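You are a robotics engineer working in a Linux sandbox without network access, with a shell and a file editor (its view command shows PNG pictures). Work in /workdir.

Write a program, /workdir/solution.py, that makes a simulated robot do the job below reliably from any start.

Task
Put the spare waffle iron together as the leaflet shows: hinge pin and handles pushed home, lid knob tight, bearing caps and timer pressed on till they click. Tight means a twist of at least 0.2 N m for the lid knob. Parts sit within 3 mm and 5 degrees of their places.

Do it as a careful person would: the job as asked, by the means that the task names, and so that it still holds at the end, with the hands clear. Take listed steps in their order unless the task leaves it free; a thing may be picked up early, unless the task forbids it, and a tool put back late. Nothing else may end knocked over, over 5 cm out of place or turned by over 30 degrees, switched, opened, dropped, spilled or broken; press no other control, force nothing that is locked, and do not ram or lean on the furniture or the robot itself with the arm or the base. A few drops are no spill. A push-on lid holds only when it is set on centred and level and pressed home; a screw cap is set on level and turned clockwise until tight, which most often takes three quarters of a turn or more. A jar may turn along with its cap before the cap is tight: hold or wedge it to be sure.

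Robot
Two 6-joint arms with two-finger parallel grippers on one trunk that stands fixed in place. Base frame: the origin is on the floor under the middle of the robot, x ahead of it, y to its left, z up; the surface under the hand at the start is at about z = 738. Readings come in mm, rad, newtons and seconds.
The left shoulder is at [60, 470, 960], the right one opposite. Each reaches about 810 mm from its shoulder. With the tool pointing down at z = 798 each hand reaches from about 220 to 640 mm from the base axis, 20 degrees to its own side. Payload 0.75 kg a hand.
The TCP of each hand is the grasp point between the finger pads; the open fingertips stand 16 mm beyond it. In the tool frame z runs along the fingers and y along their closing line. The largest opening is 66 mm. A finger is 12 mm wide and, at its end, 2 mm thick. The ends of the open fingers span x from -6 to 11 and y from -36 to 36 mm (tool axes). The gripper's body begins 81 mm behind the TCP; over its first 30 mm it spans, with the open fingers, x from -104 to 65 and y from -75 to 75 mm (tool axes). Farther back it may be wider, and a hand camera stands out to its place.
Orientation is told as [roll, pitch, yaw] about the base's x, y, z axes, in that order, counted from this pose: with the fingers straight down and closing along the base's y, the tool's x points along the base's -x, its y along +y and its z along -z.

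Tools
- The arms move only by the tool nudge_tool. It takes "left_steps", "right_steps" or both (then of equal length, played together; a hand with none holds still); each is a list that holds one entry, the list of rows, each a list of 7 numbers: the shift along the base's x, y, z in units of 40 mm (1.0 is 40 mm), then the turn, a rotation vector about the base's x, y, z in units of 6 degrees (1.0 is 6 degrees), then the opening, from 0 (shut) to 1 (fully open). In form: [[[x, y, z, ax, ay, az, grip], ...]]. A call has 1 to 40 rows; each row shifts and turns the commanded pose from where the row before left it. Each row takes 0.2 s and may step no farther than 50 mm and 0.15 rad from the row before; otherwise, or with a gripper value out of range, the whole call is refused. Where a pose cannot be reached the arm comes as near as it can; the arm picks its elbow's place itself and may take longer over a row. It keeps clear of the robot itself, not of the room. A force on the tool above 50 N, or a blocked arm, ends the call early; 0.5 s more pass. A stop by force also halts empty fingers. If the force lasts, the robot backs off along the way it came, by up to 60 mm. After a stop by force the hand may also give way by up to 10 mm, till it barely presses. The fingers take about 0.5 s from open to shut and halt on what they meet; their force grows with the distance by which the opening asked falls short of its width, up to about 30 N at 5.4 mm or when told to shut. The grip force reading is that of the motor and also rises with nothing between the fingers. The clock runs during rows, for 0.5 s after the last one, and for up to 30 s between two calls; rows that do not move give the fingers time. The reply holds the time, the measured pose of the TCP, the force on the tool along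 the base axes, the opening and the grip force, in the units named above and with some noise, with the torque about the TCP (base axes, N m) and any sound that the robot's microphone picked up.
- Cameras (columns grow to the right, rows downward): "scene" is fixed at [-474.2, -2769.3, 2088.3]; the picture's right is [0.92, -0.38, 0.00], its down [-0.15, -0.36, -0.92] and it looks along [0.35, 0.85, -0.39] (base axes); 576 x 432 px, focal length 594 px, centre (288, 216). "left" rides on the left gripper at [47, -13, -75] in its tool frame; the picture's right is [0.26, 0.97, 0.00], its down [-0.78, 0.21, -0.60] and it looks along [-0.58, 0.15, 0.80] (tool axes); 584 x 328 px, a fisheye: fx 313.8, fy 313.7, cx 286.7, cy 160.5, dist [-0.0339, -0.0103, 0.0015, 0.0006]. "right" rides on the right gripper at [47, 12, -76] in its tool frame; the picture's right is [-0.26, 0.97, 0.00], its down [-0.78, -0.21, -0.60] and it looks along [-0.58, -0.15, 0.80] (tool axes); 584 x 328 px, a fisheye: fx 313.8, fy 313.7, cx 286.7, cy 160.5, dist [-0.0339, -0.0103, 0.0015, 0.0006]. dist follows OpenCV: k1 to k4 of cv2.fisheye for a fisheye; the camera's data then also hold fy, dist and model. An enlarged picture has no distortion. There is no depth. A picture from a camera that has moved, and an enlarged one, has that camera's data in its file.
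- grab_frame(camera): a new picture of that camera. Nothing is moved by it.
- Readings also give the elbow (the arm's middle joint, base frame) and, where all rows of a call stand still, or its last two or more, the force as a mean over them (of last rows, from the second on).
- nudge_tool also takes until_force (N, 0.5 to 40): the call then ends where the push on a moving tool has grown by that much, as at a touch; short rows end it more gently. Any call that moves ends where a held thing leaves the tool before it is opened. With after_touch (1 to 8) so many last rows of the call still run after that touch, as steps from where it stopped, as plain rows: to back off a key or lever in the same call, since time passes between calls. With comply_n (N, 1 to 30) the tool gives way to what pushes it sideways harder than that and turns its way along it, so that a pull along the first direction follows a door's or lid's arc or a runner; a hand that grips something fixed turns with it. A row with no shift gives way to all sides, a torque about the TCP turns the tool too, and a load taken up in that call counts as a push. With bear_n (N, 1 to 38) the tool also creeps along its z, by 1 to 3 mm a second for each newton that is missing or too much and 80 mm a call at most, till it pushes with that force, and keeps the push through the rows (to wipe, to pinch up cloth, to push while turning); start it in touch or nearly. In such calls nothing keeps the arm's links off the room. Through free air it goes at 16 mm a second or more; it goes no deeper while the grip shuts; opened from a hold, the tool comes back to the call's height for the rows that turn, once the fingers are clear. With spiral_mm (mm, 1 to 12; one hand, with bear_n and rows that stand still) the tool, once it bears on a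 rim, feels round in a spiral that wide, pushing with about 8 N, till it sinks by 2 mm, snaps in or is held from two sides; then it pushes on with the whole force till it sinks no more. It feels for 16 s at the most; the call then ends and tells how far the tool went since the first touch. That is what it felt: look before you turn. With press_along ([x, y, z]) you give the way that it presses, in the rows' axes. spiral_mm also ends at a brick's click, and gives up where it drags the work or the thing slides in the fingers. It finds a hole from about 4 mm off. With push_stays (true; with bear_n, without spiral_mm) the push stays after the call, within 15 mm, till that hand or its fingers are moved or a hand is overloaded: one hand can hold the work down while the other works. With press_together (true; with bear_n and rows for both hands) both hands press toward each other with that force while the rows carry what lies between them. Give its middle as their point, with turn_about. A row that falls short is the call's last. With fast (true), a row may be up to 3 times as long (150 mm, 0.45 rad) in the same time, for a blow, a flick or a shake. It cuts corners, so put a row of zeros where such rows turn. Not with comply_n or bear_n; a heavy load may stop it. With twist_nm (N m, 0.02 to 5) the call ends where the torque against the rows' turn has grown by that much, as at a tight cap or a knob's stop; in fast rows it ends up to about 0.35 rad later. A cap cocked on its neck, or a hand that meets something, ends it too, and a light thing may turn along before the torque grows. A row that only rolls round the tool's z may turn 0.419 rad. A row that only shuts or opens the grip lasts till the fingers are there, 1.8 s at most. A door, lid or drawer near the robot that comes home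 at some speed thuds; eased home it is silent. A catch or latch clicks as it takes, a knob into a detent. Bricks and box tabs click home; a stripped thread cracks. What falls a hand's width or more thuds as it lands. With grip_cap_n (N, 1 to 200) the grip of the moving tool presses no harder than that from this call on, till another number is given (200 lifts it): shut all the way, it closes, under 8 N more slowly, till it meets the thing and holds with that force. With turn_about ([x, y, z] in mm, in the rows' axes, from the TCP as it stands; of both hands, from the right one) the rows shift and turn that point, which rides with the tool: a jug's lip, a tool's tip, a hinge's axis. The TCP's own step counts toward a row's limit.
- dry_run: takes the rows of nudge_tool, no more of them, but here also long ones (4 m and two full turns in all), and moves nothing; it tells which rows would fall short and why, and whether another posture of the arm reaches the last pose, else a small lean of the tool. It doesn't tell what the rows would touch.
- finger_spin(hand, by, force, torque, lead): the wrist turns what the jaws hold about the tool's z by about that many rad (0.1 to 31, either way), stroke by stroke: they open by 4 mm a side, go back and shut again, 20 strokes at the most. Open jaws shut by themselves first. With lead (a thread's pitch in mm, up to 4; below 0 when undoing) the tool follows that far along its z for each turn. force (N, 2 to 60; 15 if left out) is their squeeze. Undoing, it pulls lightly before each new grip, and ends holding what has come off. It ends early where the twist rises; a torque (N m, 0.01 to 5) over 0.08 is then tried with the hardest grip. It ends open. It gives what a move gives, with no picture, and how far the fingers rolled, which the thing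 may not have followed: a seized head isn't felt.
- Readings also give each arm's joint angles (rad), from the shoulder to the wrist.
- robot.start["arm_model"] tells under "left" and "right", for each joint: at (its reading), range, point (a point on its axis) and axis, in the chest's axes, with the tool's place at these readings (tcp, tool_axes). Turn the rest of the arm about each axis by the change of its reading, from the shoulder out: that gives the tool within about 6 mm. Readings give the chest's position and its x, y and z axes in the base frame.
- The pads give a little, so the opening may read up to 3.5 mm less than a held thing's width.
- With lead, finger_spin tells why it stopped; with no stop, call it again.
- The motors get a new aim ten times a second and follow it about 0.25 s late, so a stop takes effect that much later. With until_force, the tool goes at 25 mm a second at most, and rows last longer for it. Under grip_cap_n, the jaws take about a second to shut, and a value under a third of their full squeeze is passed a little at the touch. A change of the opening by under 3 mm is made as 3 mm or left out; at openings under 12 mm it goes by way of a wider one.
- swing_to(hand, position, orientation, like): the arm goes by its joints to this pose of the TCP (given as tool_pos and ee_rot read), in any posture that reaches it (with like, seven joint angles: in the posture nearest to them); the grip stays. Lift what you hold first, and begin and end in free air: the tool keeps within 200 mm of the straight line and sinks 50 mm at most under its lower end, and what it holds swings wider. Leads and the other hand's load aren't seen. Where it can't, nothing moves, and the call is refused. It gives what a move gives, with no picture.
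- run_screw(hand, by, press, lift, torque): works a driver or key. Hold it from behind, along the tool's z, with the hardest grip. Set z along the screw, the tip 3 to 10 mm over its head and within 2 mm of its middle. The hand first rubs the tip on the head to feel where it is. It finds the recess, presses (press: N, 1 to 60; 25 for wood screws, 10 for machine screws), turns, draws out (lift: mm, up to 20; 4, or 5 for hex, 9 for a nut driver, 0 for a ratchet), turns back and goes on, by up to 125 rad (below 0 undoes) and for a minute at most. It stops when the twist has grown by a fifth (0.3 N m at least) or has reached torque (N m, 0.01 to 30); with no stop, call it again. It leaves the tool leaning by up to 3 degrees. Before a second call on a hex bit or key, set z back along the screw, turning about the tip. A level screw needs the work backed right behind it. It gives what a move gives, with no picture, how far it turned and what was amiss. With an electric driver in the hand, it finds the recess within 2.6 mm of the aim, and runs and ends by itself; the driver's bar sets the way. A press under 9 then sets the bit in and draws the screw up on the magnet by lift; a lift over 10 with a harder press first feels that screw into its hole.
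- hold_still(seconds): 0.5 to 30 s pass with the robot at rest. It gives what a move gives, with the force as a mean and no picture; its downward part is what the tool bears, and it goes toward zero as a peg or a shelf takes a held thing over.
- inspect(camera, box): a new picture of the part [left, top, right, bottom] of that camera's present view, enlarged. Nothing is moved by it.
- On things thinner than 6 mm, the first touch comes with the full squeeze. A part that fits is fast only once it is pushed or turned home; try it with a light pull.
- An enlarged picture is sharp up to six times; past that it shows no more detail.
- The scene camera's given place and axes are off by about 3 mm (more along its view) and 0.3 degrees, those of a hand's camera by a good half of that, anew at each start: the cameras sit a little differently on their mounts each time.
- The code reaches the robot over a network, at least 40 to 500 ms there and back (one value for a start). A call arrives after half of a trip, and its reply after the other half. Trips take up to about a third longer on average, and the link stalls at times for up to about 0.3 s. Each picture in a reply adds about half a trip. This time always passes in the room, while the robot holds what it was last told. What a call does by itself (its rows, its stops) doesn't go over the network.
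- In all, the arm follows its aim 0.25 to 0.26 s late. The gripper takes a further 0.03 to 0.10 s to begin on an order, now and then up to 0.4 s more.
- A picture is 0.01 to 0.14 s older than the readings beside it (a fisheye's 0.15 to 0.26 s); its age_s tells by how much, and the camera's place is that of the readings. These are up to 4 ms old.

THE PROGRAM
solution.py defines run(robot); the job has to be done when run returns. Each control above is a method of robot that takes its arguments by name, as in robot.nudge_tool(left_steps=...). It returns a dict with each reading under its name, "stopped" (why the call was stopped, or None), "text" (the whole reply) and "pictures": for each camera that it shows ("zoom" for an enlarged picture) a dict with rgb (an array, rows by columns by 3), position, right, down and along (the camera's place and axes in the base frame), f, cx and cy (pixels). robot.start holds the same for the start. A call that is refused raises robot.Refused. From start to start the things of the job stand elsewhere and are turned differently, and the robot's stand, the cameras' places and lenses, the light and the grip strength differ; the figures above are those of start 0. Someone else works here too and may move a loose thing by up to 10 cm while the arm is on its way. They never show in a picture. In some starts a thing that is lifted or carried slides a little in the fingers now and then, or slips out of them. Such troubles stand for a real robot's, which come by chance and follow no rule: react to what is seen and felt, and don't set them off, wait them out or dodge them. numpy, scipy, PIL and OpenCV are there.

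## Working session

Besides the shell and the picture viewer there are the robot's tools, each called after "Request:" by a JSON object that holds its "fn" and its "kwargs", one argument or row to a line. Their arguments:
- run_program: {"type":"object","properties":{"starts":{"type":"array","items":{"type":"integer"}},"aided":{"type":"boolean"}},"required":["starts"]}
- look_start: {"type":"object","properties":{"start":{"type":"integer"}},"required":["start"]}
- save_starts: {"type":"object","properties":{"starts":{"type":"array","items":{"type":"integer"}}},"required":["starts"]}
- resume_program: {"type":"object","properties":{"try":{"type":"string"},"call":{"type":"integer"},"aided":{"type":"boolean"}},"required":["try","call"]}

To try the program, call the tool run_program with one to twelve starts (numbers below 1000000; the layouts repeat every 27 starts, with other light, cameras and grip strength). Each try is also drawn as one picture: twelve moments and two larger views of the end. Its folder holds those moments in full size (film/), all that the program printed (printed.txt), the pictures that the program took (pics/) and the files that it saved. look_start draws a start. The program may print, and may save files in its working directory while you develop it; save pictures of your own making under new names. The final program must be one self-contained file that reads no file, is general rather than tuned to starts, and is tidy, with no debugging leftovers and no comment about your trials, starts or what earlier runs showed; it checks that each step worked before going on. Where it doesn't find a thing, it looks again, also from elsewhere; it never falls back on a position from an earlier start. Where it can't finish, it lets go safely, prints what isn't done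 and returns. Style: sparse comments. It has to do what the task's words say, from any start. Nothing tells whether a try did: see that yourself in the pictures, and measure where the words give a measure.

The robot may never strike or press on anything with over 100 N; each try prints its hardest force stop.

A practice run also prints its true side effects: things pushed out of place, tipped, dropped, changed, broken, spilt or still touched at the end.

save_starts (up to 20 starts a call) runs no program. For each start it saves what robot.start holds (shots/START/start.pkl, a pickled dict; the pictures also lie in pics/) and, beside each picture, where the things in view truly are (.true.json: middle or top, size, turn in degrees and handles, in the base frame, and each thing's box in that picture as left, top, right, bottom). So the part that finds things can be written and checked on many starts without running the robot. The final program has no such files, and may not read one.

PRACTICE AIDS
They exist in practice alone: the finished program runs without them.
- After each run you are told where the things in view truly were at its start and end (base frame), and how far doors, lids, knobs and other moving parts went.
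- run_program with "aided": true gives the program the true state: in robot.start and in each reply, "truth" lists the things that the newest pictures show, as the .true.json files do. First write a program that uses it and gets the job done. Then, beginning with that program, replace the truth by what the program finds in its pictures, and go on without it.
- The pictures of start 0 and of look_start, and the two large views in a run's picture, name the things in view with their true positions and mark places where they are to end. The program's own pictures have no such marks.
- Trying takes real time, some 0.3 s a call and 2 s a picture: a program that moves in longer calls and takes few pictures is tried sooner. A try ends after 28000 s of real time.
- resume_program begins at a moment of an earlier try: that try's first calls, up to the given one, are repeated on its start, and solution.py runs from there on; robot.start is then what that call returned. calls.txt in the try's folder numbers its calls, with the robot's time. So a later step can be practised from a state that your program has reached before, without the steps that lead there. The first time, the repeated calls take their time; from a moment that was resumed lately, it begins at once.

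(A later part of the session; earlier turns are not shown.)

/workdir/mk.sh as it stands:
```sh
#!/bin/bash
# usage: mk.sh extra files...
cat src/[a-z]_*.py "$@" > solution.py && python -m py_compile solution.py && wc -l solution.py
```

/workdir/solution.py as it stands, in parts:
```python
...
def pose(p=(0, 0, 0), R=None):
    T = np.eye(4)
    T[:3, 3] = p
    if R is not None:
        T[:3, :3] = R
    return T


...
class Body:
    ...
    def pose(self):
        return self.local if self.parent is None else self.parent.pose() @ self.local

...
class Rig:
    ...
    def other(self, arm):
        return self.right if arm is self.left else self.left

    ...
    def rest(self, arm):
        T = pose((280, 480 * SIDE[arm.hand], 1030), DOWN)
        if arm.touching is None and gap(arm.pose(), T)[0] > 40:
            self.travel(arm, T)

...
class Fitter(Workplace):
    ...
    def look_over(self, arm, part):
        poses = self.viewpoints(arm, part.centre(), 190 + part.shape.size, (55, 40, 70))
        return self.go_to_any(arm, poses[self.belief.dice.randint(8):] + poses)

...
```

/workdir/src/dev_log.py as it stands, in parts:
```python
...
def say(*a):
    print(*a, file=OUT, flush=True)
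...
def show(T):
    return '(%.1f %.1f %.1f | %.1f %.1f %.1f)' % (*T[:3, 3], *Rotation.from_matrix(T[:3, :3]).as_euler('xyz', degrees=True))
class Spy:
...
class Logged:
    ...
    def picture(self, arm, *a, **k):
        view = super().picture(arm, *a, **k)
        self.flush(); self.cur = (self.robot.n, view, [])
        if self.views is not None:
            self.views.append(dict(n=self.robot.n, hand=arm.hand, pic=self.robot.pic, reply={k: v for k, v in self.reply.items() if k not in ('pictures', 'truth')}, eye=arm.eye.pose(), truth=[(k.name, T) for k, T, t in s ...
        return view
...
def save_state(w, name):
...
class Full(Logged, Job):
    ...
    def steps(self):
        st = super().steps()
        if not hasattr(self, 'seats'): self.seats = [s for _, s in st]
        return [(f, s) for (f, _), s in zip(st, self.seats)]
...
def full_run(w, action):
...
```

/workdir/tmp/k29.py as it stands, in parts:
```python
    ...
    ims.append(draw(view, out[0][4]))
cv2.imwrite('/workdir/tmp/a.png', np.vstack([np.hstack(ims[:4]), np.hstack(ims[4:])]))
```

View /workdir/runs/052_start46/film.png

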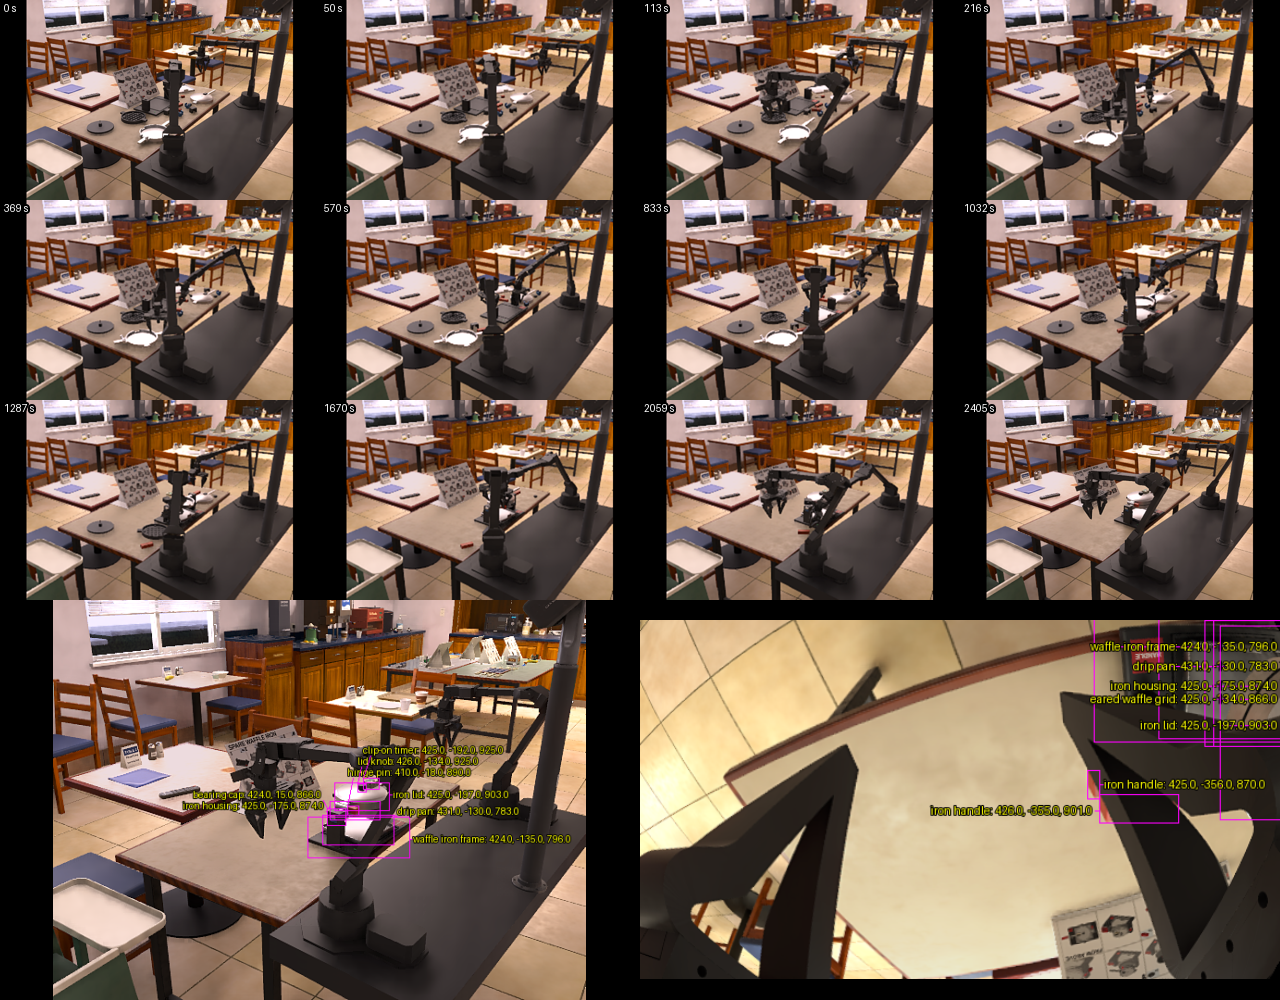

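```bash
cd /workdir; ls runs/052_start46 runs/052_start46/film; ls runs/052_start46/pics | wc -l; ls runs/052_start46/pics | head -8; sed -n 300,306p runs/052_start46/calls.txt | cut -c1-250; grep -n -i "stop" runs/052_start49/calls.txt runs/052_start50/calls.txt | cut -c1-300
```

```text
runs/052_start46:
calls.txt
film
film.png
pics
printed.txt
solution.py

runs/052_start46/film:
00_0s.png
01_50s.png
02_113s.png
03_216s.png
04_369s.png
05_570s.png
06_833s.png
07_1032s.png
08_1287s.png
09_1670s.png
10_2059s.png
11_2405s.png
684
000_left.json
000_left.png
000_right.json
000_right.png
000_scene.json
000_scene.png
008_zoom.json
008_zoom.png
300 531.7 s grab_frame
301 534.8 s nudge_tool
302 534.9 s grab_frame
303 538.0 s nudge_tool
304 538.1 s grab_frame
305 541.2 s nudge_tool
306 541.3 s grab_frame
```

```bash
cd /workdir && ls runs/052_start46/pics | grep png | sort -n | tr '\n' ' ' | sed 's/.png//g; s/_right/r/g; s/_left/l/g; s/_zoom/z/g'; cat > tmp/mo.py <<'EOF'
import sys,glob,cv2,numpy as np,os
d,cols,scale=sys.argv[1],int(sys.argv[2]),float(sys.argv[3])
ims=[]
W,H=int(584*scale),int(328*scale)
for k in sys.argv[4:]:
    f=sorted(glob.glob('runs/%s/pics/%03d_*.png'%(d,int(k))))[0]
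    im=cv2.imread(f); s=min(W/im.shape[1],H/im.shape[0]); im=cv2.resize(im,None,fx=s,fy=s,interpolation=cv2.INTER_AREA)[:H,:W]
    o=np.zeros((H,W,3),np.uint8); o[:im.shape[0],:im.shape[1]]=im
    cv2.putText(o,os.path.basename(f)[:-4],(3,14),0,0.5,(0,255,0),1); ims.append(o)
while len(ims)%cols: ims.append(0*ims[0])
cv2.imwrite('tmp/a.png',np.vstack([np.hstack(ims[i:i+cols]) for i in range(0,len(ims),cols)]))
EOF
```

```text
000l 000r 000_scene 008z 010z 013r 016r 018r 021r 025z 027z 030l 032l 035l 037l 040l 044r 045z 047z 048z 049z 050z 051z 052z 055r 056z 058z 059z 060z 062r 063z 065z 066z 067z 068z 069z 070z 071z 074r 075z 076z 079r 080z 082r 085r 087r 088z 091r 092z 096l 098l 101l 103l 107l 115l 118l 130l 133r 141r 143r 154r 157r 164r 167r 176r 179r 188r 191r 202r 205r 213r 216r 227r 230r 237r 241r 251r 253r 262r 264r 275r 277r 285r 288r 299r 301r 314r 320r 322r 340r 342r 344r 347r 349r 351r 353r 355r 361r 363l 374l 376l 378l 380l 382l 384l 387l 389l 391l 397l 400r 413r 415r 425r 428r 436r 440r 441z 444r 445z 457r 458z 461r 462z 467r 468z 477r 478z 482r 489r 493z 494z 500z 501z 509z 510z 519z 520z 525z 526z 528r 536r 540z 541z 546z 547z 556z 557z 563z 564z 566l 573r 580l 581r 585l 586r 588l 589r 591l 592r 600l 601r 610l 611r 613l 622l 625z 626z 631z 632z 642l 643z 648z 649z 651l 667r 675r 678z 679z 681z 682z 695r 696z 701z 702z 704r 718r 726r 729z 730z 733z 734z 745r 746z 753r 754z 765r 766z 771z 772z 775l 782l 784l 793l 795l 817l 819l 826r 834l 835r 838l 839r 841l 842r 844l 845r 853l 854r 863r 864l 866r 867l 873l 874z 878l 893r 897l 905l 909l 910z 934l 935z 939r 950r 951z 955r 956z 961r 962z 964r 971r 976r 977l 983r 984l 991r 992l 999r 1000l 1005r 1006z 1008r 1017r 1022z 1023z 1026z 1027z 1039r 1040z 1049r 1050z 1058r 1059z 1064z 1065z 1068r 1077r 1081z 1082z 1085z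 1086z 1097z 1098z 1103z 1104z 1106r 1118z 1126z 1134z 1143z 1157z 1161z 1162z 1164r 1172r 1177z 1178z 1183r 1184z 1192r 1193z 1198z 1199z 1202r 1217l 1226l 1228l 1237l 1241r 1249r 1253z 1254z 1259z 1260z 1276r 1277z 1289r 1290z 1300r 1301z 1306z 1307z 1309z 1310z 1312z 1313z 1316r 1317z 1319r 1336r 1337z 1339z 1340z 1343r 1358z 1359z 1361r 1376z 1377z 1379r 1398z 1400z 1401z 1403r 1419z 1420z 1422r 1437z 1438z 1440r 1453r 1455z 1456z 
```

```bash
cd /workdir && rm -f tmp/a.png; python tmp/mo.py 052_start46 3 0.85 457 461 467 477 478 601 675 754 845 983 1058 1316
```

```text
(no output)
```

View /workdir/tmp/a.png

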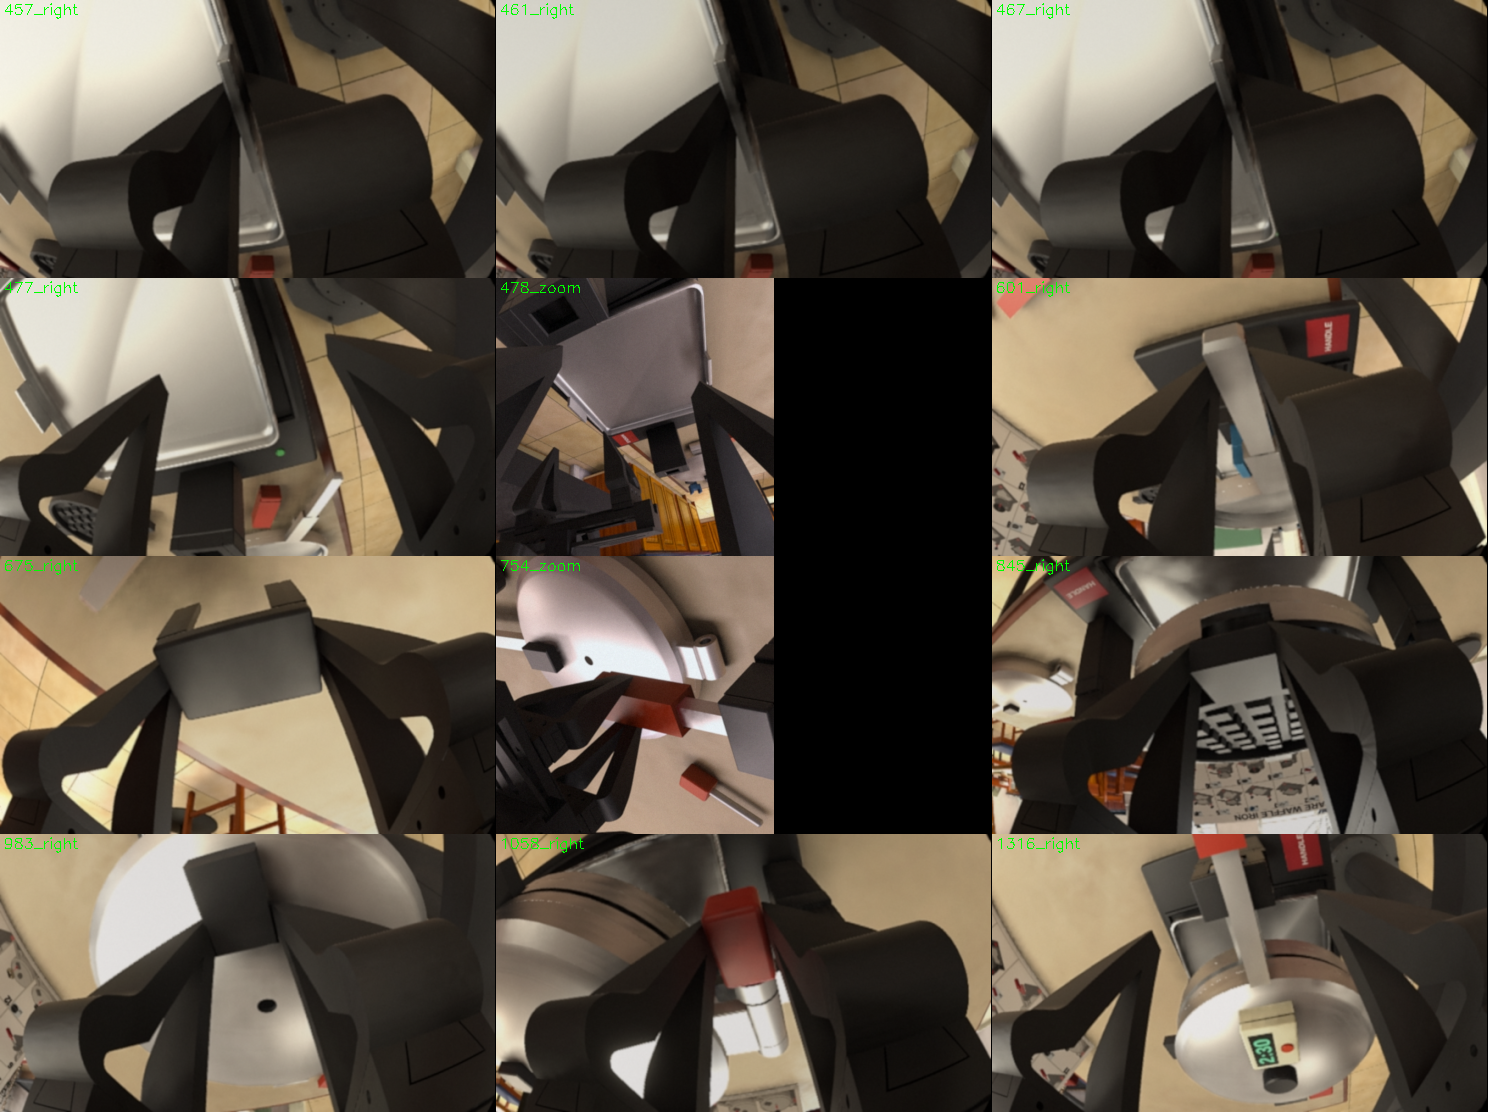

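```bash
cd /workdir && rm -f tmp/a.png; python - <<'EOF'
import cv2,numpy as np
d='runs/052_start46/pics/'
g=lambda im:(255*(im/255.)**0.6).astype(np.uint8)
a=cv2.resize(g(cv2.imread(d+'477_right.png')),None,fx=2,fy=2,interpolation=cv2.INTER_CUBIC)[:,:900]
b=[cv2.resize(g(cv2.imread(d+n+'_zoom.png')),(656,656)) for n in ('468','478')]
c=cv2.resize(g(cv2.imread(d+'467_right.png')),None,fx=2,fy=2,interpolation=cv2.INTER_CUBIC)[:,:900]
cv2.imwrite('tmp/a.png',np.vstack([np.hstack([c,b[0]]),np.hstack([a,b[1]])]))
EOF
```

```text
(no output)
```

View /workdir/tmp/a.png

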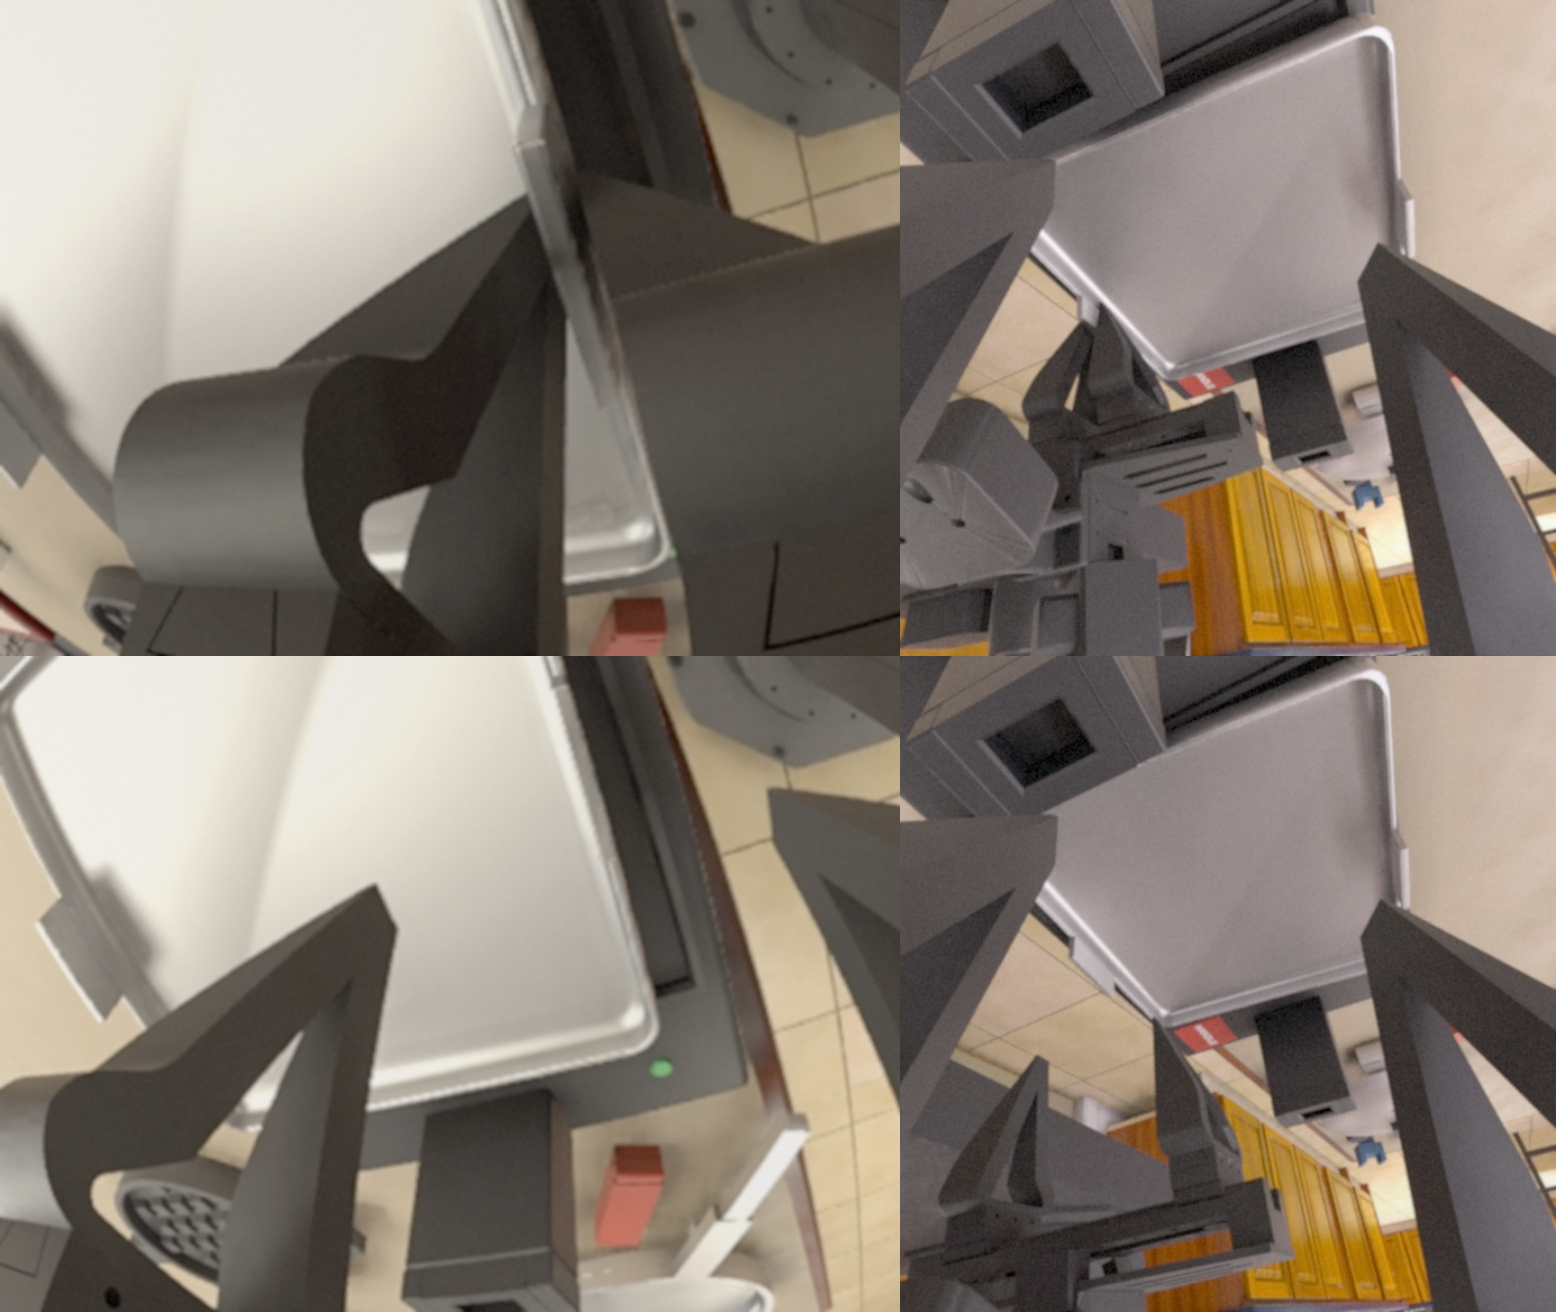

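```bash
cd /workdir && for d in runs/052_*; do echo -n "$d: "; grep swing $d/calls.txt | awk '{printf "%s ", $1}'; echo; done; cat runs/052_start49/pics/008_zoom.json; echo; cat exp14.py; cat src/dev_log.py
```

```text
runs/052_start43: 1 3 695 806 809 1110 1144 
runs/052_start44: 1 3 351 358 1033 1056 
runs/052_start45: 1 3 757 762 1140 1166 
runs/052_start46: 1 3 349 355 1087 1110 
runs/052_start47: 1 3 356 383 408 444 1094 1128 
runs/052_start48: 1 3 96 123 1161 1188 
runs/052_start49: 1 3 34 350 352 354 386 388 443 1079 1100 
runs/052_start50: 1 3 399 401 1165 1190 
runs/052_start51: 1 3 595 663 729 734 1066 1086 
runs/052_start52: 1 3 1023 1047 
runs/052_start53: 1 3 906 1056 1078 
runs/052_start55: 1 3 339 368 375 1086 1111 
{"position": [232.8, -467.4, 1105.1], "right": [0.2542, 0.9671, 0.0034], "down": [0.7726, -0.2052, 0.6008], "along": [0.5817, -0.1501, -0.7994], "f": 435.1, "cx": 295.7, "cy": 283.7, "age_s": 0.212}

def run(robot):
    w = Full(Spy(robot)); w.moves = []
    full_run(w, w.work)


import pickle, time, copy
np.set_printoptions(suppress=True, precision=2, linewidth=200)
OUT = open("out.txt", "w")
def say(*a):
    print(*a, file=OUT, flush=True)
NAMES = {'waffle iron frame': (FRAME, 0), 'drip pan': (PAN, 0), 'bearing block': (BLOCK, 0), 'iron housing': (HOUSING, -41), 'eared waffle grid': (EARED, 0),
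         'bossed waffle grid': (BOSSED, 0), 'iron lid': (LID, -62.5), 'hinge pin': (PIN, 0), 'iron handle': (HANDLE, 0), 'bearing cap': (CAP, 0), 'lid knob': (KNOB, 0), 'clip-on timer': (TIMER, 0)}
def true_parts(reply):
    return [(NAMES[t['name']][0], flat(*t['centre'][:2], t['foot_top_z'][0], t['yaw'] * DEG) @ flat(NAMES[t['name']][1], 0, 0), t) for t in reply.get('truth', []) if t['name'] in NAMES]
def show(T):
    return '(%.1f %.1f %.1f | %.1f %.1f %.1f)' % (*T[:3, 3], *Rotation.from_matrix(T[:3, :3]).as_euler('xyz', degrees=True))
class Spy:
    def __init__(self, robot):
        self.robot, self.start, self.Refused, self.n, self.truth, self.pic = robot, robot.start, robot.Refused, 0, true_parts(robot.start), None
    def __getattr__(self, name):
        def call(**kw):
            r = getattr(self.robot, name)(**kw); self.n += 1
            if r.get('truth'):
                new = true_parts(r)
                for k in {k for k, _, _ in new}:
                    mine, old = [t for t in new if t[0] is k], [t for t in self.truth if t[0] is k]
                    for t in mine:
                        if old: old.pop(int(np.argmin([gap(o[1], t[1])[0] for o in old])))
                    self.truth = [t for t in self.truth if t[0] is not k] + mine + old
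            if r.get('pictures'): self.pic = list(r['pictures'].values())[0]
            extra = {k: v for k, v in r.items() if not k.startswith(("left_", "right_", "chest", "stopped in")) and k not in ("text", "pictures", "truth", "time", "head pan, tilt") and v is not None and 'times;' not in k and 'joints allow' not in k and k not in ('taken', 'stops so far')}
            if extra: say('   !! call', self.n, name, str(extra)[:420])
            return r
        return call
class Logged:
    views = None
    def picture(self, arm, *a, **k):
        view = super().picture(arm, *a, **k)
        self.flush(); self.cur = (self.robot.n, view, [])
        if self.views is not None:
            self.views.append(dict(n=self.robot.n, hand=arm.hand, pic=self.robot.pic, reply={k: v for k, v in self.reply.items() if k not in ('pictures', 'truth')}, eye=arm.eye.pose(), truth=[(k.name, T) for k, T, t in self.robot.truth]))
        return view
    def flush(self):
        if getattr(self, 'cur', None):
            n, view, marks = self.cur
            im = (255 * (view.rgb / 255.) ** 0.75).astype(np.uint8); im[~view.free] = im[~view.free] // 2 + np.uint8([0, 0, 60])
            for uv, good in marks:
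                for u in uv: cv2.circle(im, tuple(np.round(u * 8).astype(int)), 4, (0, 255, 0) if good else (255, 0, 255), -1, cv2.LINE_AA, 3)
            cv2.putText(im, '%d %s' % (n, view.arm.hand), (3, 14), 0, 0.5, (255, 255, 0))
            cv2.imwrite('v%04d.jpg' % n, im[..., ::-1], [cv2.IMWRITE_JPEG_QUALITY, 90]); self.cur = None
    def record(self, view, part, fit, good):
        if getattr(self, 'cur', None) and self.cur[1] is view: self.cur[2].append((fit.trace().uv, good))
        name = part.kind.name if hasattr(part, 'kind') else 'fingers'
        err = ''
        ts = [T for k, T, t in self.robot.truth if hasattr(part, 'kind') and k is part.kind]
        if ts:
            P = part.pose(); T = min(ts, key=lambda T: np.linalg.norm(T[:3, 3] - P[:3, 3]))
            err = 'err %s %.1f' % (P[:3, 3] - T[:3, 3], wrap(yaw_of(P) - yaw_of(T), 2 * np.pi / part.kind.turns if part.kind.turns else 1e-9) / DEG)
        say('    v%d %s %-13s %s m%.2f n%3d s%4.1f d%s %s' % (self.robot.n, view.arm.hand[0], name, 'ok ' if good else 'BAD', fit.match, fit.shown, fit.strain, show(inv(fit.C0) @ fit.C), err))
    def noted(self, view, trials):
        for t in sorted(trials, key=lambda t: -t.rank)[:4]:
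            fit, kind = t.fit, t.kind
            if t.rank > 0.3:
                P = view.arm.eye.pose() @ fit.C
                k, B, _ = min(self.robot.truth, key=lambda t: np.linalg.norm(t[1][:2, 3] - P[:2, 3]), default=(kind, P, 0))
                say('      try v%d %-13s r%.2f %s m%.2f n%3d s%4.1f tint %.2f sh%s f%s at %s  true %s %.0f mm %.0f deg' % (self.robot.n, kind.name, t.rank, 'GOOD' if t.good else 'no  ', fit.match, fit.shown, fit.strain, tint(view, kind, fit.C), *by_pieces(fit, kind), P[:2, 3].round(), k.name, np.linalg.norm(B[:2, 3] - P[:2, 3]), wrap(yaw_of(P) - yaw_of(B), 2 * np.pi / (kind.turns or 99)) / DEG))
    def noted_end(self, view, part, k, pixels, shown):
        say('      end v%d k%d px %.0f shown %.2f sense %.2f' % (self.robot.n, k, pixels, shown, part.sense))
    def advanced(self, arm, goal, way, force):
        say('      adv c%d %s F%.1f left %.1f off %s w%.1f f%s dq%s' % (self.robot.n, arm.hand[0], force, (goal()[:3, 3] - arm.pose()[:3, 3]) @ way, show(pose(arm.pose()[:3, 3] - goal()[:3, 3], arm.pose()[:3, :3] @ goal()[:3, :3].T)), arm.width, arm.force.round(), ((arm.aim + arm.sag(arm.q) - arm.q) / DEG).round(1)))
    def take(self, arm, part, grip):
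        T = part.pose() @ grip.T
        say('== take', part.kind.name, arm.hand, 'c%d r %.0f tilt %.0f slant %.0f' % (self.robot.n, np.linalg.norm((T[:3, 3] - shoulder(arm.hand))[:2]), np.arccos(-T[2, 2] * .99999) / DEG, grip.slant / DEG))
        super().take(arm, part, grip)
        say('   held w%.1f' % arm.width, show(inv(pose(PAD)) @ part.local @ grip.shut @ pose(PAD)))
    moves = None
    def send(self, plans, **how):
        r = super().send(plans, **how)
        if self.moves is not None:
            for arm in plans:
                self.moves.append(dict(n=self.robot.n, hand=arm.hand, q=arm.q.copy(), aim=arm.aim.copy(), side=arm.side.copy(), load=arm.load(arm.q), free=arm.touching is None and r, bias=arm.bias.copy(), force=arm.force, moment=np.array(self.reply[arm.hand + '_moment']), sag=arm.sag(arm.q), pushing=arm.pushing))
        return r

def save_state(w, name):
    robot, w.robot, cur, w.cur, views, w.views = w.robot, None, getattr(w, 'cur', None), None, w.views, None
    kinds = {id(k): n for n, k in globals().items() if isinstance(k, Kind)}; shapes = {id(k.shape): n for n, k in globals().items() if isinstance(k, Kind)}
    class P(pickle.Pickler):
        def persistent_id(self, o):
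            if id(o) in kinds: return ('k', kinds[id(o)])
            if id(o) in shapes: return ('s', shapes[id(o)])
            if isinstance(o, type) and globals().get(o.__name__) is o: return ('c', o.__name__)
    with open('state_%s_%d.pkl' % (name, robot.n), 'wb') as f: P(f).dump({k: v for k, v in w.__dict__.items() if k not in ('moves', 'reply')})
    say('## saved', name, robot.n)
    w.robot, w.cur, w.views = robot, cur, views
def load_state(cls, robot, blob, n):
    import io, base64, zlib
    class U(pickle.Unpickler):
        def persistent_load(self, p):
            return globals()[p[1]].shape if p[0] == 's' else globals()[p[1]]
    w = cls.__new__(cls); w.__dict__.update(U(io.BytesIO(zlib.decompress(base64.b64decode(blob)))).load()); w.robot = Spy(robot); w.robot.n = n
    return w
def truth_init(w):
    zt = w.robot.truth[0][1][2, 3]
    for k, T, t in w.robot.truth:
        w.parts.append(Part(w.belief, k, w.table, shifted(T, (0, 0, -zt)), spread(3, 3, 0.15, 0.05, 0.05, 1)))
    w.leaflet = apply(w.of_kind(FRAME)[0].pose(), crust(corners(pm(260), (135, 345), (0, 275)), 12.0))
    for arm in w.arms: w.rest(arm)
    for arm in w.arms: w.calibrate_mount(arm)
    for arm, spots in ((w.right, ((600, -170), (380, -150), (690, -640), (390, -560))), (w.left, ((600, -100), (380, -80), (400, 230), (680, 380)))):
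        for spot in spots:
            w.go_to_any(arm, w.viewpoints(arm, vec(*spot, 740), 450, (70, 60, 50), (290, 150)))
            w.measure_all(w.picture(arm), within=620)
        w.rest(arm)
def finish(w):
    w.flush(); pickle.dump(w.moves, open('moves.pkl', 'wb'))
    if w.views is not None: pickle.dump(w.views, open('views.pkl', 'wb'))
def _report(self, seat):
    tr = ''; part = seat.part
    ts = [t for k, T, t in self.robot.truth if k is part.kind]
    if ts:
        t = min(ts, key=lambda t: np.linalg.norm(np.array(t['centre']) - part.centre()))
        tr = 'truth %s z%s yaw %s tilt %s' % (t['centre'], t['foot_top_z'], t['yaw'], t['tilt'])
    say('   REPORT c%d' % self.robot.n, part.kind.name, 'vs seat', show(inv(seat.pose()) @ part.pose()), tr)
Logged.report = _report
def _troubled(self, t):
    import traceback
    say('TROUBLE c%d' % self.robot.n, repr(t), '|', ' '.join(f.name for f in traceback.extract_tb(t.__traceback__)[1:]))
Logged.troubled = _troubled
class Full(Logged, Job):
    def look_at(self, arm, at, d):
        say('=== look', arm.hand, at.round(), 'turn', self.turn, 'c%d cpu %.0f' % (self.robot.n, time.process_time()), [k.name for k in self.missing()])
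        super().look_at(arm, at, d)
    def lose(self, part):
        say('LOST c%d' % self.robot.n, part.kind.name); return super().lose(part)
    def steps(self):
        st = super().steps()
        if not hasattr(self, 'seats'): self.seats = [s for _, s in st]
        return [(f, s) for (f, _), s in zip(st, self.seats)]
    def attempt(self, action, most):
        say('#### attempt done=%d' % self.done, (ORDER + (FRAME,))[self.done].name if self.frame.fitted else 'table', 'c%d t%.0f cpu%.0f' % (self.robot.n, self.reply['time'], time.process_time()))
        save_state(self, 's%d' % self.done if self.frame.fitted else 'table')
        return super().attempt(action, most)
    def go_on(self):
        if not self.frame.fitted: self.attempt(self.prepare, 8)
        steps = self.steps(); self.assemble(steps[self.done:]); self.check_over(steps)
def judge(w):
    """the true state against the seats"""
    w.robot.grab_frame(camera='scene')
    F = [T for k, T, t in w.robot.truth if k is FRAME][0]; ideal = {}
    for s in getattr(w, 'seats', []):
        B = (F if s.base is w.frame else ideal[s.base.kind]) @ (flat(0, 0, 106) if s.kind is HOUSING else flat(0, 0, s.local[2, 3]) if s.kind in (BOSSED, KNOB) else s.local); ideal[s.kind] = B
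        _, T, t = min([t for t in w.robot.truth if t[0] is s.kind], key=lambda t: gap(t[1], B)[0])
        D = inv(B) @ T
        say('JUDGE %-14s %s yaw %.1f height %.1f tilt %d' % (s.kind.name, apply(D, s.kind.shape.middle) - s.kind.shape.middle, wrap(yaw_of(D), 2 * np.pi / (s.kind.turns or 9999)) / DEG, t['foot_top_z'][1] - t['foot_top_z'][0], t['tilt']))
def full_run(w, action):
    import traceback
    try:
        action(); say('FINISHED')
    except Exception:
        traceback.print_exc(file=OUT); say('FAILED')
    try:
        w.stand_back(); judge(w)
    except Exception:
        traceback.print_exc(file=OUT)
    finish(w)
def run_steps(w, first, last):
    w.frame.fitted = True
    if not hasattr(w, 'seats'): w.seats = [s for _, s in w.steps()]
    for k, (step, _) in enumerate(w.steps()):
        if first <= k <= last:
            say('#### step', k, step.__name__, 'c%d t%.0f cpu%.0f' % (w.robot.n, w.reply['time'], time.process_time()))
            w.do_step(step, w.seats[k]); save_state(w, 's%d' % (k + 1))
def patch(w):
    for k, v in dict(clicks=0, pops=0, lost=[], turn=0, leads=[], handled=[]).items(): w.__dict__.setdefault(k, v)
    for p in w.parts:
        for k, v in dict(trust=3, sense=1, rested=p.local).items(): p.__dict__.setdefault(k, v)
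    if not hasattr(w, 'probe'): w.probe = Part(w.belief, KNOB, w.table, np.eye(4), np.zeros((6, 6)))
    for arm in w.arms:
        arm.eased = arm.watched = None; arm.slipped = False
        if not hasattr(arm, 'borne'): arm.borne, arm.borne_at = 0.0, np.zeros(3)
```

```bash
cd /workdir && sed -n 335,392p runs/052_start49/calls.txt | awk '{printf "%s:%s:%s ", $1,$2,substr($4,1,2)}'; echo; ls runs/052_start49/pics | grep png | sort -n | awk -F_ '$1>330 && $1<480' | tr '\n' ' ' | sed 's/.png//g; s/_right/r/g; s/_left/l/g; s/_zoom/z/g'; echo; cat > tmp/c2p.py <<'EOF'
import sys,glob,os
d='runs/'+sys.argv[1]
calls=[int(l.split()[0]) for l in open(d+'/calls.txt') if l.split()[-1] in('grab_frame','inspect')]
pics=sorted(int(os.path.basename(f).split('_')[0]) for f in glob.glob(d+'/pics/*.png'))[3:]
print(len(calls),len(pics),[(c,p) for c,p in zip(calls,pics) if int(sys.argv[2])<=c<=int(sys.argv[3])])
EOF
python tmp/c2p.py 052_start49 320 450;python tmp/c2p.py 052_start50 370 420
```

```text
335:610.1:gr 336:617.6:nu 337:617.7:gr 338:619.9:nu 339:621.1:nu 340:622.3:nu 341:623.5:nu 342:625.3:nu 343:626.7:nu 344:627.9:nu 345:629.4:nu 346:631.8:nu 347:631.8:gr 348:637.6:nu 349:643.8:nu 350:644.7:sw 351:646.2:nu 352:647.0:sw 353:648.4:nu 354:650.2:sw 355:654.0:nu 356:654.1:gr 357:656.3:nu 358:657.7:nu 359:659.1:nu 360:660.5:nu 361:661.9:nu 362:663.2:nu 363:664.6:nu 364:665.8:nu 365:667.0:nu 366:668.6:nu 367:670.8:nu 368:672.6:nu 369:672.7:gr 370:680.4:nu 371:680.5:gr 372:688.3:nu 373:688.4:gr 374:690.6:nu 375:691.8:nu 376:693.0:nu 377:694.2:nu 378:696.0:nu 379:697.4:nu 380:698.8:nu 381:700.4:nu 382:703.2:nu 383:705.4:nu 384:705.5:gr 385:711.8:nu 386:716.6:sw 387:717.8:nu 388:718.7:sw 389:720.3:nu 390:720.4:gr 391:722.5:nu 392:724.1:nu 
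338r 340r 342r 344r 346r 348r 350r 352r 359r 361l 371l 376l 379r 389r 399r 412r 414r 417r 428r 434r 449r 451r 453r 461r 463r 473r 475r 
311 311 [(320, 361), (330, 371), (335, 376), (337, 379), (347, 389), (356, 399), (369, 412), (371, 414), (373, 417), (384, 428), (390, 434), (404, 449), (406, 451), (408, 453), (415, 461), (417, 463), (427, 473), (429, 475), (440, 486), (445, 492), (446, 493), (450, 497)]
330 330 [(371, 414), (379, 423), (381, 425), (386, 430), (388, 432), (397, 441), (405, 450), (406, 451), (411, 456), (412, 457)]
```

```bash
cd /workdir && rm -f tmp/a.png; python tmp/mo.py 052_start49 3 0.8 371 376 379 389 399 412 417 428 434; cp tmp/a.png tmp/b.png; python tmp/mo.py 052_start50 3 0.8 430 432 441; python -c "
import cv2,numpy as np
cv2.imwrite('tmp/a.png',np.vstack([cv2.imread('tmp/b.png'),cv2.imread('tmp/a.png')]))"; sed -n 395,406p runs/052_start50/calls.txt | awk '{printf "%s:%s:%s ", $1,$2,substr($4,1,2)}'
```

```text
395:778.7:nu 396:781.0:nu 397:781.2:gr 398:793.9:nu 399:795.0:sw 400:800.5:nu 401:804.1:sw 402:812.8:nu 403:817.5:nu 404:824.7:nu 405:824.9:gr 406:825.3:gr 
```

View /workdir/tmp/a.png

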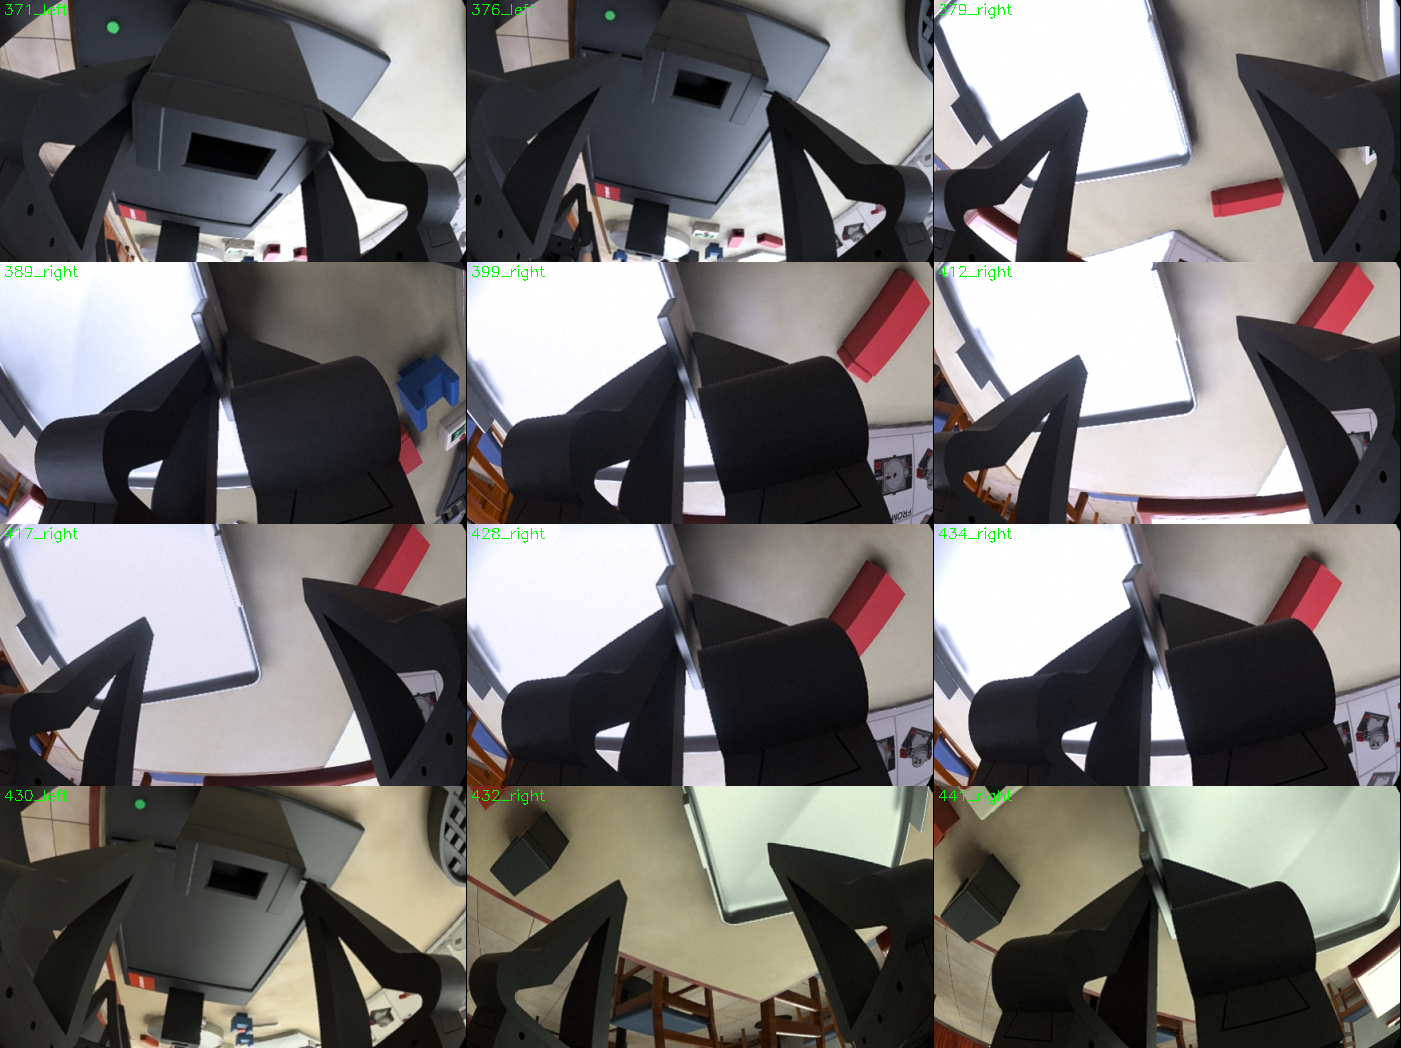

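```bash
cd /workdir && cp solution.py tmp/final_052.py && cat > exp19.py <<'EOF'

class Early(Full):
    def assemble(self, steps):
        self.views = []
        super().assemble(steps[:1])
        seat = steps[0][1]
        save_state(self, 'pan')
        for arm in self.arms[::-1]:
            self.rest(self.other(arm))
            self.look_over(arm, self.frame)
            self.picture(arm)
            save_state(self, 'over')
    def check_over(self, steps):
        pass
    def send(self, plans, **how):
        r = super().send(plans, **how)
        if not r:
            for arm in plans: say('   STOP q', arm.q.round(2), 'at', show(arm.pose()), 'f', arm.force)
        return r
def run(robot):
    w = Early(Spy(robot)); w.moves = []
    full_run(w, w.work)
EOF
./mk.sh src/dev_log.py exp19.py
```

```text
3737 solution.py
```

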